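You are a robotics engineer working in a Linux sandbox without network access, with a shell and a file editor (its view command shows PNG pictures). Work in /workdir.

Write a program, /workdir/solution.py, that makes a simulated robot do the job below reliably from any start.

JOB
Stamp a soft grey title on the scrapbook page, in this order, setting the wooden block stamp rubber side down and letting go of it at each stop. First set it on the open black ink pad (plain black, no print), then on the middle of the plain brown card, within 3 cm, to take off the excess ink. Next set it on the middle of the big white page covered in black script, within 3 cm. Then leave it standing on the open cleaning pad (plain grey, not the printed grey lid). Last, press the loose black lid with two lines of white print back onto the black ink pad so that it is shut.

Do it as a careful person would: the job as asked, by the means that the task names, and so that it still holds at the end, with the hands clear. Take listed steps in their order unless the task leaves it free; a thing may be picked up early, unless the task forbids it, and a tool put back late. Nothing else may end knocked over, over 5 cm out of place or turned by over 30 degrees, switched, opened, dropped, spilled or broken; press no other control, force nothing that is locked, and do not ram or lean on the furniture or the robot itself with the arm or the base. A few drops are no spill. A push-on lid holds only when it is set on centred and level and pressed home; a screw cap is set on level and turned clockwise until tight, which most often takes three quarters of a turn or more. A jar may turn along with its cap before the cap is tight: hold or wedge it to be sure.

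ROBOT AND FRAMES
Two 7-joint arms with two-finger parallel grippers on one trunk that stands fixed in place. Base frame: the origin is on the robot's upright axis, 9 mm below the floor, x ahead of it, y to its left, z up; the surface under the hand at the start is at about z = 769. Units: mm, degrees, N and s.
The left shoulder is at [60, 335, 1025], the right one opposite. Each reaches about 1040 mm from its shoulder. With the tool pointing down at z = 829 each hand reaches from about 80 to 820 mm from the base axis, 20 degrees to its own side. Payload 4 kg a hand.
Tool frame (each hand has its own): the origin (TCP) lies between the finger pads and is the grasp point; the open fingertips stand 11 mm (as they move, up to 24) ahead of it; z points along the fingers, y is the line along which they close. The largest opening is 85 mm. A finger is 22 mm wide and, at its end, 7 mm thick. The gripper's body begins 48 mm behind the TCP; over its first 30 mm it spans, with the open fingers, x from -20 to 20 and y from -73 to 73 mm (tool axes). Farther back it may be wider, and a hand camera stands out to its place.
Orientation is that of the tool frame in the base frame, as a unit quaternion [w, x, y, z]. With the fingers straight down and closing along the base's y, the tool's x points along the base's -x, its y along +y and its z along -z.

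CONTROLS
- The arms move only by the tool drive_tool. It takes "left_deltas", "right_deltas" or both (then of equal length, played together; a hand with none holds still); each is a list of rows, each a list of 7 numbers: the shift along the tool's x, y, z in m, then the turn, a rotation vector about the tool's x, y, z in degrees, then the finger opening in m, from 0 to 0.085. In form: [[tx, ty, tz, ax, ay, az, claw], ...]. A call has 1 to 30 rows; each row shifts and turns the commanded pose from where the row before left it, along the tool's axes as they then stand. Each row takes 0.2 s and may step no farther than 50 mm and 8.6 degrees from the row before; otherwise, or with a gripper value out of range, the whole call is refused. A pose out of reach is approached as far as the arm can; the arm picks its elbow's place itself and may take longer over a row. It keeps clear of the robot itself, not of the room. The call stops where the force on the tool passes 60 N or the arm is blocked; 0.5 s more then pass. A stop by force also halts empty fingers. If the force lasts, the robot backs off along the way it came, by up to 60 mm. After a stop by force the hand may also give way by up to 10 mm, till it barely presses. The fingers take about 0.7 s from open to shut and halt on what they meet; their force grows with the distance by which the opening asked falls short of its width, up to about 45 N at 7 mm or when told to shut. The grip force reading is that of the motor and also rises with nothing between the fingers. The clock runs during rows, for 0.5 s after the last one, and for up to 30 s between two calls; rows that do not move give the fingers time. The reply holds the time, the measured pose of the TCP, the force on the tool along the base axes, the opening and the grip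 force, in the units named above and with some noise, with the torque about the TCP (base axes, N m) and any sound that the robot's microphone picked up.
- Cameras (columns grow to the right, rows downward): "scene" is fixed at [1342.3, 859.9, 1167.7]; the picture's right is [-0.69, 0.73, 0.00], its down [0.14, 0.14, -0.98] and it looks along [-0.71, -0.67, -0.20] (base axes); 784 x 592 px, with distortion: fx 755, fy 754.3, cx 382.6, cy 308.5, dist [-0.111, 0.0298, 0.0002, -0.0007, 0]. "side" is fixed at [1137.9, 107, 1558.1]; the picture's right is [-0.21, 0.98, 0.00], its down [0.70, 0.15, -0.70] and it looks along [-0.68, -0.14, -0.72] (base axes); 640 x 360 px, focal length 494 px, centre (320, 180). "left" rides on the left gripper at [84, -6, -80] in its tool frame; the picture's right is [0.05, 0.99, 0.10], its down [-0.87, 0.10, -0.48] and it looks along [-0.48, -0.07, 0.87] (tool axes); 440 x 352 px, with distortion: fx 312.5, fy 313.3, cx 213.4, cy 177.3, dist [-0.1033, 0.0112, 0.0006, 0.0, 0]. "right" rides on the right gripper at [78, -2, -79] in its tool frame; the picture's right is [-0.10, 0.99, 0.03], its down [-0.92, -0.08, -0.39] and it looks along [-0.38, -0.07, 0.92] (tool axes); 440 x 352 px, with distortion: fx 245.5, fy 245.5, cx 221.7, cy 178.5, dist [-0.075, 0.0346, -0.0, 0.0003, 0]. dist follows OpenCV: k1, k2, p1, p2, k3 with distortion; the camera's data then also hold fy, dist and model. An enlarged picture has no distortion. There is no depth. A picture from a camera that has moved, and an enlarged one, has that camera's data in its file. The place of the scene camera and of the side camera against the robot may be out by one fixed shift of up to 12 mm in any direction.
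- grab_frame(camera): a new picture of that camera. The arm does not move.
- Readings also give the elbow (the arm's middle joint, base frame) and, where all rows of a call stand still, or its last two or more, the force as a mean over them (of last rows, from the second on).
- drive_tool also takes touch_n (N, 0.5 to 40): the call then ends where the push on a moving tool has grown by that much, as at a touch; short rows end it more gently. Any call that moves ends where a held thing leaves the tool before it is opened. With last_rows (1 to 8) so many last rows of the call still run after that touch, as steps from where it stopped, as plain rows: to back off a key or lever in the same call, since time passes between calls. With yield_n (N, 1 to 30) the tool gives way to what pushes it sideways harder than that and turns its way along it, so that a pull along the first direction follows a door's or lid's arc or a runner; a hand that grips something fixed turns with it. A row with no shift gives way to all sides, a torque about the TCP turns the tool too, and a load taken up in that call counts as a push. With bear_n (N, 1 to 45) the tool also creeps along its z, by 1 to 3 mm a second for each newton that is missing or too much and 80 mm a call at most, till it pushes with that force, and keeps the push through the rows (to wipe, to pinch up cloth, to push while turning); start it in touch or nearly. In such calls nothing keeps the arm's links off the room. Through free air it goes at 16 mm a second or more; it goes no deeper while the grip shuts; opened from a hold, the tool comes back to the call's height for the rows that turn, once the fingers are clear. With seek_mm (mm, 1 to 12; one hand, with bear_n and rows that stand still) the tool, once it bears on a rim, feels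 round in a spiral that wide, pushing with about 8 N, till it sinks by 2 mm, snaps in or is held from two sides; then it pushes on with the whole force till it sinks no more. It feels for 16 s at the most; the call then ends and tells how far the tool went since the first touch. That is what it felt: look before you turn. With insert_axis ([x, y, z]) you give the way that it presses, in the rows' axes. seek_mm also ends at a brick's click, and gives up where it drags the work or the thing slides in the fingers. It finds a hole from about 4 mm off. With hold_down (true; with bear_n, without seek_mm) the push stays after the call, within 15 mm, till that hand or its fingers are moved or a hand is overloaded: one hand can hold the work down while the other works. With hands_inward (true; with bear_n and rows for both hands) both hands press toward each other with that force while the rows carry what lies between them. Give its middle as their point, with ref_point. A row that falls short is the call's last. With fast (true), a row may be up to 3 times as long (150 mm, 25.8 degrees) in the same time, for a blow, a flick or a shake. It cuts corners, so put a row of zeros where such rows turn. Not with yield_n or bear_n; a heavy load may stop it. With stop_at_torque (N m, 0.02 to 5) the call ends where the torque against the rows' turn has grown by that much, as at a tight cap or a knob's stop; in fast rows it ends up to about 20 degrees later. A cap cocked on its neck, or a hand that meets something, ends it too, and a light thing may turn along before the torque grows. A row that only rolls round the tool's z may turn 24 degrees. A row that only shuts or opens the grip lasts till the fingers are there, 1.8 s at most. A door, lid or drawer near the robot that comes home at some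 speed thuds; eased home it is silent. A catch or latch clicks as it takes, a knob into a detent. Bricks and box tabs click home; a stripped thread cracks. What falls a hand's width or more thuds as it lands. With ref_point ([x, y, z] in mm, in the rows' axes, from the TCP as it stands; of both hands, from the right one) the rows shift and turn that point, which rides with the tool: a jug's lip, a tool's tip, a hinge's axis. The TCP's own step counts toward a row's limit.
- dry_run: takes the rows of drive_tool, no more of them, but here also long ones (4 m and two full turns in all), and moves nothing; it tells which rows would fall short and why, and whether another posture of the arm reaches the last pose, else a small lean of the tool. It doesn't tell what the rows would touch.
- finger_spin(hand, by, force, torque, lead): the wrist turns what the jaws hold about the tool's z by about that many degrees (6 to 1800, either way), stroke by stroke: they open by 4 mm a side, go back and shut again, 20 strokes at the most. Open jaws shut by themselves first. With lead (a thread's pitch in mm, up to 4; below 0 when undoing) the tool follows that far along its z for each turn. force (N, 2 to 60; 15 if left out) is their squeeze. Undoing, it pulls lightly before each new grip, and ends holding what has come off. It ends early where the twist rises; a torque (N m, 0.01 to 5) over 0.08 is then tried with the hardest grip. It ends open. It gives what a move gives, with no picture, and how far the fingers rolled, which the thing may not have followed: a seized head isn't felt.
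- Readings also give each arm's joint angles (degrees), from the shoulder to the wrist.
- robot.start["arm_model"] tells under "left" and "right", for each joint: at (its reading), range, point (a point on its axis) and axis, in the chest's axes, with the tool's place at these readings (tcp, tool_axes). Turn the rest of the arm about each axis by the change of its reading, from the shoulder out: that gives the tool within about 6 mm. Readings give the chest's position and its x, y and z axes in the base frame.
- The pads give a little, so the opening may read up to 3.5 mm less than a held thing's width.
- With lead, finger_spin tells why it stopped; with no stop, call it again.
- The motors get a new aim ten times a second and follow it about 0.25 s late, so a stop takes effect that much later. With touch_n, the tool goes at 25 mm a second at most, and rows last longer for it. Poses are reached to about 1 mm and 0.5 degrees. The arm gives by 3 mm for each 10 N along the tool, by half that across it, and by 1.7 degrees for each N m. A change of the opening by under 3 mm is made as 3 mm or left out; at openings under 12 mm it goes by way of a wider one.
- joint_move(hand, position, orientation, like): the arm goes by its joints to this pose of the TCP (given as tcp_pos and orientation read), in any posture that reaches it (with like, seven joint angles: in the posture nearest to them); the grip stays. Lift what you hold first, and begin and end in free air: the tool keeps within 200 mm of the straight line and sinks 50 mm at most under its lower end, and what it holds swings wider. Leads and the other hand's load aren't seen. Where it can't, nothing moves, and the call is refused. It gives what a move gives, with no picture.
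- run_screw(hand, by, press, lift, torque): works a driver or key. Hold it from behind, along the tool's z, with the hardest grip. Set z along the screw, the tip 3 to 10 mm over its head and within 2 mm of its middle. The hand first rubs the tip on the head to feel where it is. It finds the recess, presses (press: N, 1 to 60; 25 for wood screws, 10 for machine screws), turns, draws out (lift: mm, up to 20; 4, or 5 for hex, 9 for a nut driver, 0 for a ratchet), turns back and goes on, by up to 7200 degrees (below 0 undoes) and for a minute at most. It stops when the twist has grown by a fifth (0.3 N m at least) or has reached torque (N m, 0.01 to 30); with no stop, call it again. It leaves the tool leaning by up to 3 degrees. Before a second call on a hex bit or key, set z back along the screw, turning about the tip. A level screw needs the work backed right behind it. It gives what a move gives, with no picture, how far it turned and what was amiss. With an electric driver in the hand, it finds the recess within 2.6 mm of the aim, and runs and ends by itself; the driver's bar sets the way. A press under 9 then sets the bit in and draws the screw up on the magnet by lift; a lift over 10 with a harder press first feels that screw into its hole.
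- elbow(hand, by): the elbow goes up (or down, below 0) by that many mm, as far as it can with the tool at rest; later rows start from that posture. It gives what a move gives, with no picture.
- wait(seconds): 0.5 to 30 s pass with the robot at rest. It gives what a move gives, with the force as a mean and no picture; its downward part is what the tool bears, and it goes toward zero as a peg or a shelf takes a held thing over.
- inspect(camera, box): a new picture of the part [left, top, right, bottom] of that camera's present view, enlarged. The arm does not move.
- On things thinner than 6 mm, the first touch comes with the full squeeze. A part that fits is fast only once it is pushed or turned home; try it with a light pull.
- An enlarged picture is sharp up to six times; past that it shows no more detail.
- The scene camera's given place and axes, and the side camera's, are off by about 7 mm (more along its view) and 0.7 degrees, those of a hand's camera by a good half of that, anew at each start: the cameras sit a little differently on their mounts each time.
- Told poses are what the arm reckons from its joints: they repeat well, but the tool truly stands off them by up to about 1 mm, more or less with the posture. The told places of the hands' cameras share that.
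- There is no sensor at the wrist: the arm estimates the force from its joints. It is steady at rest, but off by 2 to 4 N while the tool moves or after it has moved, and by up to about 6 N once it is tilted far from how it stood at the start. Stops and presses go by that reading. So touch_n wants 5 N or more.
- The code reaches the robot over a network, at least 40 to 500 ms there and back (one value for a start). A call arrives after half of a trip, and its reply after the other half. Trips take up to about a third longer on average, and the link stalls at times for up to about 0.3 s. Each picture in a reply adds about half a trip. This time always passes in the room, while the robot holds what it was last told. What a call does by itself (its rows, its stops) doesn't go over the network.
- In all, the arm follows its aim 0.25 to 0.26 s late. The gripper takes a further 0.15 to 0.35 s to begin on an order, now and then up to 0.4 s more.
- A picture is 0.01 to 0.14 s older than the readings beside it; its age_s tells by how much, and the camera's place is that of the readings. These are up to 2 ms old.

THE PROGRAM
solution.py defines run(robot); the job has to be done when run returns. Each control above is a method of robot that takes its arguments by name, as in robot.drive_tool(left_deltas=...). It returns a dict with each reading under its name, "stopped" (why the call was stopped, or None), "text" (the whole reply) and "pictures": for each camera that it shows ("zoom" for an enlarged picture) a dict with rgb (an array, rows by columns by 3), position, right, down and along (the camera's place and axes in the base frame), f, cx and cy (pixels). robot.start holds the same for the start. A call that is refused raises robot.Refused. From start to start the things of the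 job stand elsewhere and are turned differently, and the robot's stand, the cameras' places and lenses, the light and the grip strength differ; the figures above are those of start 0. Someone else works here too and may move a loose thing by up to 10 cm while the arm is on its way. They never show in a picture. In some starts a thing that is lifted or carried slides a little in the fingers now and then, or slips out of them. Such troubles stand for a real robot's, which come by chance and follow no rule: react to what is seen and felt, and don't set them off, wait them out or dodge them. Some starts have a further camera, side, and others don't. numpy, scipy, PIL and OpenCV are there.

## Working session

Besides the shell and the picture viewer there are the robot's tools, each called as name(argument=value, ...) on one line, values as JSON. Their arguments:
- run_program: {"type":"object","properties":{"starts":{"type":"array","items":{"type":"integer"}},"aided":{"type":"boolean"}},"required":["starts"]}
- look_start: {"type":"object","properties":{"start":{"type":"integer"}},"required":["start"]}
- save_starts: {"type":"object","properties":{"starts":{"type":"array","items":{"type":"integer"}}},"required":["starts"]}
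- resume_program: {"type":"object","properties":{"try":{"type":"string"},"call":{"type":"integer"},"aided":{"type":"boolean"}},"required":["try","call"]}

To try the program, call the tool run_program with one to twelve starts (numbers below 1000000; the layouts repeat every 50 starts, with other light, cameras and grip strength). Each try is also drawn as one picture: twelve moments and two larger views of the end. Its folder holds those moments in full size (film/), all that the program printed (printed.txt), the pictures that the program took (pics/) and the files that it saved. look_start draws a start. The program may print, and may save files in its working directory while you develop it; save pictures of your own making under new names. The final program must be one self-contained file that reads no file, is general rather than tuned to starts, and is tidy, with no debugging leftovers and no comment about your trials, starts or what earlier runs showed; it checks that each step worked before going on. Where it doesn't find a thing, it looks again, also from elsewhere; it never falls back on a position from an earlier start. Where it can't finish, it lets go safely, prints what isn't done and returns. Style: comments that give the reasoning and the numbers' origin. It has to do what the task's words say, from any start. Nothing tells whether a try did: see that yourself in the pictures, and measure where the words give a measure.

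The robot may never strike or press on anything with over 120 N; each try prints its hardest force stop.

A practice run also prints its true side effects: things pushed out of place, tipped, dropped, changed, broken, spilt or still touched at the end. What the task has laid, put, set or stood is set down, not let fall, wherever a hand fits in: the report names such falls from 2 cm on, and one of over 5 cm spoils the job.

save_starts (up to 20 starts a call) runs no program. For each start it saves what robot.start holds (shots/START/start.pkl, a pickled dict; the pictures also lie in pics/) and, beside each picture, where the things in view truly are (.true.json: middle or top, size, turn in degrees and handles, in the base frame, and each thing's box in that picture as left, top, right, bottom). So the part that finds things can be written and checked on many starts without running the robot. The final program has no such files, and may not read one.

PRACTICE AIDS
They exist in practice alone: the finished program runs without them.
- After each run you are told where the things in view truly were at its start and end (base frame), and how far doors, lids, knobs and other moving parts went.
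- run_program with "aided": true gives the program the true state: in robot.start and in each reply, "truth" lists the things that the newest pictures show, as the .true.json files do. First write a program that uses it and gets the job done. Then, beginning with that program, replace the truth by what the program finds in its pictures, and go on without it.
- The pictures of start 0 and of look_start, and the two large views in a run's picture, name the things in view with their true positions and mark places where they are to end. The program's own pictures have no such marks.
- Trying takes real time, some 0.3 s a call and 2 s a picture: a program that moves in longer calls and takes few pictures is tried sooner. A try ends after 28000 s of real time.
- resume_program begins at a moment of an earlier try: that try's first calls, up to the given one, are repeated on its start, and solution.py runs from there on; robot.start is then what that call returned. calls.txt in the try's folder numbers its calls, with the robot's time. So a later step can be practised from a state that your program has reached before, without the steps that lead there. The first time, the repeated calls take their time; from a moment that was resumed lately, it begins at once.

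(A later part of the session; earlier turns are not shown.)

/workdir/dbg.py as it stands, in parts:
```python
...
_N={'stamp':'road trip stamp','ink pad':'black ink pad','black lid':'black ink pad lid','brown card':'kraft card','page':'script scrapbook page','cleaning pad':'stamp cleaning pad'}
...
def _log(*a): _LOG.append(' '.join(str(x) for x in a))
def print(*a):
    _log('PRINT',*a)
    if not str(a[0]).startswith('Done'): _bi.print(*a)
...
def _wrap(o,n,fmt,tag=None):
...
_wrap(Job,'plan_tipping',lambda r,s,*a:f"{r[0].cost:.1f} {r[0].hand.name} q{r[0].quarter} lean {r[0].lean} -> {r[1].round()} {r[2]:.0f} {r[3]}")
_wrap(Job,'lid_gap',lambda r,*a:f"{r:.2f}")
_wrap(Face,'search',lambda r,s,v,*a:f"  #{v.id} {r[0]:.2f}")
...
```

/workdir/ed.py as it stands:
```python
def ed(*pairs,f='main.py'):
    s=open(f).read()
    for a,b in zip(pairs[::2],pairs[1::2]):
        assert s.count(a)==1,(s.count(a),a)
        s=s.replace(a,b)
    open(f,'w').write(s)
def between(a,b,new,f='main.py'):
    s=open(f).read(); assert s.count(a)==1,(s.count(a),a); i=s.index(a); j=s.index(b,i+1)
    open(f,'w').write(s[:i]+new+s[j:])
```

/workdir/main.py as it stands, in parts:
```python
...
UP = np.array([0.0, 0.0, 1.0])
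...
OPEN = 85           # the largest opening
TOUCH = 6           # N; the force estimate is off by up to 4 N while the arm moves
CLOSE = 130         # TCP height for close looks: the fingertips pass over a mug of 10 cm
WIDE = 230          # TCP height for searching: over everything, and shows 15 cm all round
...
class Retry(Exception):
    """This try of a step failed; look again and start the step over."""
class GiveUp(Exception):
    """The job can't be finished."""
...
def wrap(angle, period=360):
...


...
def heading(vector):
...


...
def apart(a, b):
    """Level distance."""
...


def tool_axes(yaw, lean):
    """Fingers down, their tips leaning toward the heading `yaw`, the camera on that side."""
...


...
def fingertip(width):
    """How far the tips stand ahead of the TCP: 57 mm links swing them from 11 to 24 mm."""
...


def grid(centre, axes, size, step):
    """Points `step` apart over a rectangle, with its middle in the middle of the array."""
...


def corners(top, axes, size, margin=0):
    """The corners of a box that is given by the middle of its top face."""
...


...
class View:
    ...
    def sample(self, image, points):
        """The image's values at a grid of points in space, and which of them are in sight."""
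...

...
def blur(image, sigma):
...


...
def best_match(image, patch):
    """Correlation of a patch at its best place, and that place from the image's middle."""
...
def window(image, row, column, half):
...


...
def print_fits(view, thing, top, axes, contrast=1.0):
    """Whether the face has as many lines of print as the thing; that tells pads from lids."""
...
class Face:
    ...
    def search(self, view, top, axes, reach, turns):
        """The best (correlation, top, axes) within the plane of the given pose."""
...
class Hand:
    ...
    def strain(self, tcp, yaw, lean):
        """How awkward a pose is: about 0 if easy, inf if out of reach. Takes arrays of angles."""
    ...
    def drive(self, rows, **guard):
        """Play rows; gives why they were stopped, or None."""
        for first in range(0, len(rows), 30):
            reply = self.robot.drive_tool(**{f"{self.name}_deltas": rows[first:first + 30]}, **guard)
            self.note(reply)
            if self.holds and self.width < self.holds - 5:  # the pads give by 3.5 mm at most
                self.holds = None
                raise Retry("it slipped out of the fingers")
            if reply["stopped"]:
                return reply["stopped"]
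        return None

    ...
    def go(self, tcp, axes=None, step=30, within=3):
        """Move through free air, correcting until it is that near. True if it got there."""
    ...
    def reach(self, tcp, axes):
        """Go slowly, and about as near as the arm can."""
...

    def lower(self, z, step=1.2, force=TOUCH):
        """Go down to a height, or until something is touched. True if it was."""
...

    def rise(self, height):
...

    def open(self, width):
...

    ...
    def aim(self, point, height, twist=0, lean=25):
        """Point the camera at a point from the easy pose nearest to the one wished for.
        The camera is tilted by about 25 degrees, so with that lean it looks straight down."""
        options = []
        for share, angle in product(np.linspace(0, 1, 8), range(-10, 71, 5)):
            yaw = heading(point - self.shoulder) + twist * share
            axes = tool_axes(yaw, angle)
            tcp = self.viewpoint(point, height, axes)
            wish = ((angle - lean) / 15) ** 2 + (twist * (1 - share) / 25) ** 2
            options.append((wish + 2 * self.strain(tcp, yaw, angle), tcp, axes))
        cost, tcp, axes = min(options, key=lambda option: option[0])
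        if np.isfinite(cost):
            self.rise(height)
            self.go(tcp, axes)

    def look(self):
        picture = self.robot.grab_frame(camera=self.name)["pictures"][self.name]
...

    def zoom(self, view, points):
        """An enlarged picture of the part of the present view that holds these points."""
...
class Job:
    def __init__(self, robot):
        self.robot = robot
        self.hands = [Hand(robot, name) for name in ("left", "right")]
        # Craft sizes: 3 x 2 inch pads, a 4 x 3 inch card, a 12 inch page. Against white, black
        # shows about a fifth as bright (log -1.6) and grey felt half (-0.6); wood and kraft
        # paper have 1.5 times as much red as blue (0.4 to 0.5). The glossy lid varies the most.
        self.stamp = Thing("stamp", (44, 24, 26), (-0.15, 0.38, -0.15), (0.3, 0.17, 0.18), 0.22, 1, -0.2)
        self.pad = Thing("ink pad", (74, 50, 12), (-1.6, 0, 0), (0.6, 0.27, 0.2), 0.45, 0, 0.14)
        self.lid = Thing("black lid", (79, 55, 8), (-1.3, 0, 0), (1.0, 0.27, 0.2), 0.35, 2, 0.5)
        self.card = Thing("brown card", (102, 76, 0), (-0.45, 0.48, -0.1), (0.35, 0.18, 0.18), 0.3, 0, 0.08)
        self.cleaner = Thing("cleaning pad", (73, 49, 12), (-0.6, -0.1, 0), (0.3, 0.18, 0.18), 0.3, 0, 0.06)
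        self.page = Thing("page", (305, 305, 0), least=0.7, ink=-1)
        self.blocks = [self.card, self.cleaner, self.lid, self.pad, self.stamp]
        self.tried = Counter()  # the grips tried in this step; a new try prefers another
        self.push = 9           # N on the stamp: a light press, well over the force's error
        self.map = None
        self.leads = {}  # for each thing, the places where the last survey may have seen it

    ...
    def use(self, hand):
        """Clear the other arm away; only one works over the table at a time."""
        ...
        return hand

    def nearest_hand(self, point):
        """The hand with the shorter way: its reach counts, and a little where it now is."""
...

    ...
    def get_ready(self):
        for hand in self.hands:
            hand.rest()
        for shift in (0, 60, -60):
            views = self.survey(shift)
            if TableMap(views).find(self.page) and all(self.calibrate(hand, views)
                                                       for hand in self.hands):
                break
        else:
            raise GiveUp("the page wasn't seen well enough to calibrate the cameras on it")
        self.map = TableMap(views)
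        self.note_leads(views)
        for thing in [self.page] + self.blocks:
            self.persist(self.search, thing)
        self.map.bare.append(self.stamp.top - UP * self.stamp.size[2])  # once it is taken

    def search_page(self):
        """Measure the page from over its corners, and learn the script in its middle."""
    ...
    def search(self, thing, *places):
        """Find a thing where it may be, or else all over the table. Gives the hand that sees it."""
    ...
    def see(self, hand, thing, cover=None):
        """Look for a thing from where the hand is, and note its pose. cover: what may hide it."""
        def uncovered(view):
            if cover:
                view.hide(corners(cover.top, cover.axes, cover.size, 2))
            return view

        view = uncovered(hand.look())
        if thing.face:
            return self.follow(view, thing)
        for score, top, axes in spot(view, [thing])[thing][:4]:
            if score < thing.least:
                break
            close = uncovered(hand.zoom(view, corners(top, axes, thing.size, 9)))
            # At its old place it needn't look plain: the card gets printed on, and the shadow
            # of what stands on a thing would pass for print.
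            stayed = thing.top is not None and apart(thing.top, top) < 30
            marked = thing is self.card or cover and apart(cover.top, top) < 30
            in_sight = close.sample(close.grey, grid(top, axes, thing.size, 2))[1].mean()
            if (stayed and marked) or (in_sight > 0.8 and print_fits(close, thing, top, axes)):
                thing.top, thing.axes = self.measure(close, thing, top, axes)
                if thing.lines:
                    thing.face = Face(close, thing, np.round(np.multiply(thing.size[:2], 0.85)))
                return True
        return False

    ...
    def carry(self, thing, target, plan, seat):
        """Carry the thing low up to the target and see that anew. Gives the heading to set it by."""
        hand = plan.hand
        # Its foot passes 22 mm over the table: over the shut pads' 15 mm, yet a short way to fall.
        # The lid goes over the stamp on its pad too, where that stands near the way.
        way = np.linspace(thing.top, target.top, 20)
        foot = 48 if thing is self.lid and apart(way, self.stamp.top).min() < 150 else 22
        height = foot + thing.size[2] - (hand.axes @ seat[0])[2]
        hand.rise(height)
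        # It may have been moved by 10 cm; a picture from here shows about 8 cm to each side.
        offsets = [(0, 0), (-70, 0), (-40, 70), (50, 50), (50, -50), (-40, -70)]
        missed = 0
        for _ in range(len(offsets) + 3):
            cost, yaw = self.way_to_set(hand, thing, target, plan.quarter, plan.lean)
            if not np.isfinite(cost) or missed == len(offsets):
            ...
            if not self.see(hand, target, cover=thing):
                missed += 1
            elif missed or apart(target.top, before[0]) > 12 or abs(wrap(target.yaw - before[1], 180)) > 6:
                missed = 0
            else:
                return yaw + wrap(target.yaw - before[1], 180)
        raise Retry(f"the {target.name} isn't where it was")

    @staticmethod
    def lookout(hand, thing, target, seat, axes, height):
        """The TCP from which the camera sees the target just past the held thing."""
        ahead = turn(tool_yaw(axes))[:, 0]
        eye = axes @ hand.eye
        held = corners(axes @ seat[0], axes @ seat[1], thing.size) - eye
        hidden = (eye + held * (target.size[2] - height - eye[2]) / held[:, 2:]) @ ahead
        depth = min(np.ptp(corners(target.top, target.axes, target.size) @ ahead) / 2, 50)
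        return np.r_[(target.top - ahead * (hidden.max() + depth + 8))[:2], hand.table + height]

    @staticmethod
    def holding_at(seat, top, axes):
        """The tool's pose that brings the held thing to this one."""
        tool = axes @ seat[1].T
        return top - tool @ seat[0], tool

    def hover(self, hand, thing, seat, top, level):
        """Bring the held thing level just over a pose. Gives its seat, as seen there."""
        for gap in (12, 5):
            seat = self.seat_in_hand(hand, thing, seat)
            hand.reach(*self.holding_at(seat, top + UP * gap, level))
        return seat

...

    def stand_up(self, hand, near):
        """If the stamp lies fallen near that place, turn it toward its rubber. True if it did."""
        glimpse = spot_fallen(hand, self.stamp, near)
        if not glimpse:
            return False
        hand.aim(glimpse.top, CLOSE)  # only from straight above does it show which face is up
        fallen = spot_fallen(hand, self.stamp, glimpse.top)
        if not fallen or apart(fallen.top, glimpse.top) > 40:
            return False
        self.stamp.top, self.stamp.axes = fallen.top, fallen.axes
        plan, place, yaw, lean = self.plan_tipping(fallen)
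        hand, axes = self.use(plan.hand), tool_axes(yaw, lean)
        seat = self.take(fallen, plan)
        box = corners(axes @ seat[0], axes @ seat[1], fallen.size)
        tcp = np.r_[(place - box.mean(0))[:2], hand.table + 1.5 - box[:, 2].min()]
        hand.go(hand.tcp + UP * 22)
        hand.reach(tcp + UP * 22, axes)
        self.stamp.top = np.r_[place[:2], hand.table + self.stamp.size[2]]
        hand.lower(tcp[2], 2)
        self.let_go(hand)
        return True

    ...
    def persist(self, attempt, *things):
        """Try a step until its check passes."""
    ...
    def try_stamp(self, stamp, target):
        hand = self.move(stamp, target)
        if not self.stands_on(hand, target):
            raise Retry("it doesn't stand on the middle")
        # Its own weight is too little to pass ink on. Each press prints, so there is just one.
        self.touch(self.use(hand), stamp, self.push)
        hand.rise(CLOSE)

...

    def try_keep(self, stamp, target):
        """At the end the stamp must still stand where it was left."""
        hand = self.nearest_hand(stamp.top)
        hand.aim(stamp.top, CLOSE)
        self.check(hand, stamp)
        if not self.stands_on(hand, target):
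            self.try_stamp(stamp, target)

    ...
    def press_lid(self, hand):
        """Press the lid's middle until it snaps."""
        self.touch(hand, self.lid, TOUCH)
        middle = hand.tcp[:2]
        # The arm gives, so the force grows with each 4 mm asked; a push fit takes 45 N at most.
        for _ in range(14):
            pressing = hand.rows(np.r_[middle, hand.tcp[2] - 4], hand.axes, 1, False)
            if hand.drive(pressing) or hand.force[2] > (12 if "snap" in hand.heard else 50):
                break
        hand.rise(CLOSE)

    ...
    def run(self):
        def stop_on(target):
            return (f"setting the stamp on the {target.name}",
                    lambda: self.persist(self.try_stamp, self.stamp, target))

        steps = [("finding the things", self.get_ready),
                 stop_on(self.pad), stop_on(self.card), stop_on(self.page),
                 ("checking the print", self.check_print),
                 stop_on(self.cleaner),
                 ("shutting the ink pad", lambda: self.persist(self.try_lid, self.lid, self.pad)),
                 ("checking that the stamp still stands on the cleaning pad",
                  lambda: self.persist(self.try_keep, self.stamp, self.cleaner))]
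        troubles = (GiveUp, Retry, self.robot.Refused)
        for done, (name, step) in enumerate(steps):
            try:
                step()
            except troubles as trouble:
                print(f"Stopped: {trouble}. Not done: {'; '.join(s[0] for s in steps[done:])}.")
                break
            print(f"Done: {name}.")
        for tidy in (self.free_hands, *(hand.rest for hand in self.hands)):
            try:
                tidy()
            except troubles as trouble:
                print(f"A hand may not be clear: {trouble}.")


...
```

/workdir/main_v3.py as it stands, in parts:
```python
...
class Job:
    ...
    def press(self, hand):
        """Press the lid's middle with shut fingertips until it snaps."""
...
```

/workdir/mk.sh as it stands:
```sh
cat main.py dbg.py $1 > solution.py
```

```bash
cd /workdir && cp main.py main_v5.py && cat > e1.py <<'E'
from ed import *
ed('''            if score < thing.least:
                break
            close = uncovered(hand.zoom(view, corners(top, axes, thing.size, 9)))
            # At its old place it needn't look plain: the card gets printed on, and the shadow
            # of what stands on a thing would pass for print.
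            stayed = thing.top is not None and apart(thing.top, top) < 30
            marked = thing is self.card or cover and apart(cover.top, top) < 30
            in_sight = close.sample(close.grey, grid(top, axes, thing.size, 2))[1].mean()
            if (stayed and marked) or (in_sight > 0.8 and print_fits(close, thing, top, axes)):
''','''            moved = np.inf if thing.top is None else apart(thing.top, top)
            if score < thing.least and moved > 6:  # a weak match counts just where it lay before
                continue
            close = uncovered(hand.zoom(view, corners(top, axes, thing.size, 9)))
            in_sight = close.sample(close.grey, grid(top, axes, thing.size, 2))[1].mean()
            # Near its old place it needn't look plain: the card gets printed on, and the shadow
            # of what stands on a pad would pass for print.
            if thing is self.card:
                known = moved < 30 or moved < 130 and in_sight > 0.6
            else:
                known = moved < 30 and cover and apart(cover.top, top) < 30
            if known or in_sight > 0.8 and print_fits(close, thing, top, axes):
''',
'(0.3, 0.17, 0.18), 0.22, 1','(0.3, 0.17, 0.18), 0.18, 1',
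'''        # Its foot passes 22 mm over the table: over the shut pads' 15 mm, yet a short way to fall.
        # The lid goes over the stamp on its pad too, where that stands near the way.
''','''        # Its foot passes over the pads' 12 mm even if it slides down by half the stamp's height,
        # yet has a short way to fall. The lid goes over the stamp on its pad too, if that is near.
''',
'foot = 48 if thing is self.lid and apart(way, self.stamp.top).min() < 150 else 22','foot = 45 if thing is self.lid and apart(way, self.stamp.top).min() < 150 else 27',
'''            hand.reach(*self.holding_at(seat, top + UP * gap, level))
''','''            tcp, axes = self.holding_at(seat, top + UP * gap, level)
            hand.rise(tcp[2] - hand.table)
            hand.reach(tcp, axes)
''',
'''            if reply["stopped"]:
                return reply["stopped"]
''','''            if reply["stopped"] or "a touch in row" in reply["text"]:
                return reply["stopped"] or "a touch"
''',
'''        self.push = 9           # N on the stamp: a light press, well over the force's error
        self.map = None
''','''        self.push = TOUCH       # a light press on the stamp
        self.blank = None       # the page's middle before the title
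        self.map = None
''',
'''        self.map.bare.append(self.stamp.top - UP * self.stamp.size[2])  # once it is taken
''','''        self.map.bare.append(self.stamp.top - UP * self.stamp.size[2])  # once it is taken
        self.blank = self.ink_on_page()
''',
'''        self.touch(hand, self.lid, TOUCH)
        middle = hand.tcp[:2]
''','''        self.point_at(hand, self.lid, 8)
        if not hand.lower(hand.tcp[2] - 20, 1):
            raise Retry("it wasn't under the fingers")
        middle = hand.tcp[:2]
''',
'''                 stop_on(self.pad), stop_on(self.card), stop_on(self.page),
                 ("checking the print", self.check_print),
                 stop_on(self.cleaner),
''','''                 *map(stop_on, self.stops),
                 ("checking the title", self.check_title),
''',
'''        self.tried = Counter()''','''        self.stops = [self.pad, self.card, self.page, self.cleaner]
        self.tried = Counter()''',
'''        if np.isfinite(cost):
            self.rise(height)
            self.go(tcp, axes)
''','''        if np.isfinite(cost):
            self.rise(height)
            self.opening = OPEN  # shut fingers would stand in the middle of the picture
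            self.go(tcp, axes)
''')
between('''    @staticmethod
    def touch(''','    def stand_up','''    @staticmethod
    def point_at(hand, thing, gap):
        """Bring the shut fingertips that near over the thing's middle, ready to press it."""
        top, yaw = thing.top, heading(thing.top - hand.shoulder)
        leans = np.arange(4, 63, 2)  # the more upright, the less the arm's give drags it sideways
        axes = tool_axes(yaw, leans[np.argmin(hand.strain(top + UP * 25, yaw, leans) + leans / 8)])
        tcp = top - axes @ [-9, 0, fingertip(0)]  # leaning, the tips touch with their rear corner
        hand.opening = 0
        hand.go(np.r_[tcp[:2], hand.table + CLOSE], axes)
        hand.reach(tcp + UP * gap, axes)

''')
between('''        # Its own weight is too little''','    def try_keep','''        if target is not self.cleaner:
            self.press_stamp(self.use(hand))

    def press_stamp(self, hand):
        """Its own weight is too little to pass ink on, and each jolt would use some up: so meet
        it at under 2 mm/s, press once and lift off in the same call."""
        self.point_at(hand, self.stamp, 4)
        steps = [-0.35] * 18 + [-1.0] * 10 + [8.0] * 2
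        pressed = hand.drive([np.r_[hand.axes.T @ UP * step / 1000, 0, 0, 0, 0].tolist()
                              for step in steps], touch_n=self.push, last_rows=2)
        hand.rise(CLOSE)
        if not pressed:
            raise Retry("it wasn't under the fingers")

    def ink_on_page(self):
        """How much darker than the paper the page's middle is, on a grid of a third of a mm."""
        page, size = self.page, (90, 90, 0)
        for _ in range(3):
            hand = self.nearest_hand(page.top)
            hand.aim(page.top, WIDE)
            if self.see(hand, page):
                view = hand.zoom(hand.look(), corners(page.top, page.axes, size))
                grey = view.sample(view.grey, grid(page.top, page.axes, size, 1 / 3))[0]
                return cv2.morphologyEx(blur(grey, 1), cv2.MORPH_BLACKHAT, np.ones((15, 15)))
            self.search(page)
        raise GiveUp("the page doesn't stay in one place")

    def title_shows(self):
        """Whether the page's middle has strokes that it didn't have at first."""
        ink, middle = self.ink_on_page(), len(self.blank) // 2
        before = window(self.blank, middle, middle, 90)
        _, shift, ink = max(((*best_match(image, before), image)
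                             for image in (turned(ink, yaw) for yaw in np.arange(-5, 5, 0.25))),
                            key=lambda fit: fit[0])
        after = cv2.getRectSubPix(ink, before.shape, tuple(shift[:2] + middle))
        new = after - cv2.dilate(before, np.ones((5, 5)))
        return (new > 0.1).sum() / 9 > 8  # square mm; a tenth of the title, which script half hides

    def check_title(self):
        """If nothing was printed, do the round once more with a firmer press."""
        if self.title_shows():
            return
        print("The title doesn't show. Stamping it again.")
        self.push *= 2
        for target in self.stops:
            self.persist(self.try_stamp, self.stamp, target)
        if not self.title_shows():
            print("Not done: the title doesn't show, though the stamp was pressed on the page.")

''')
E
python3 e1.py && python3 - <<'E'
from ed import *
ed("_wrap(Job,'lid_gap'","""_wrap(Job,'title_shows',lambda r,*a:f"{r}")
_INK=[]
_wrap(Job,'ink_on_page',lambda r,*a:(_INK.append(r),_pk.dump(_INK,open('ink.pkl','wb')),f"#{len(_REC)-1}")[2],lambda *a:'ink')
_wrap(Job,'lid_gap'""",f='dbg.py')
E
cat > x_shot.py <<'E'

_tk=Job.try_keep
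def _keep(s,*a):
    _tk(s,*a)
    for t in (s.cleaner,s.pad,s.page,s.card):
        h=s.nearest_hand(t.top); h.aim(t.top,CLOSE,lean=-10 if t.size[2] else 25); _TAG[0]='shot'; h.zoom(h.look(),corners(t.top,t.axes,(80,70,0)))
    if _T: l,p=_T['black ink pad lid'],_T['black ink pad']; _log('PRINT lid-pad',np.subtract(l['centre'],p['centre']),l['tilt'],round(wrap(l['yaw']-p['yaw'],180)))
Job.try_keep=_keep
_wrap(Job,'try_stamp',lambda r,s,st,t:_T and f"{t.name} {(np.subtract(_T['road trip stamp']['centre'],_T[_N[t.name]]['centre'])).astype(int).tolist()}")
E
sh mk.sh x_shot.py; python3 -c "import solution"
```

```text
(no output)
```

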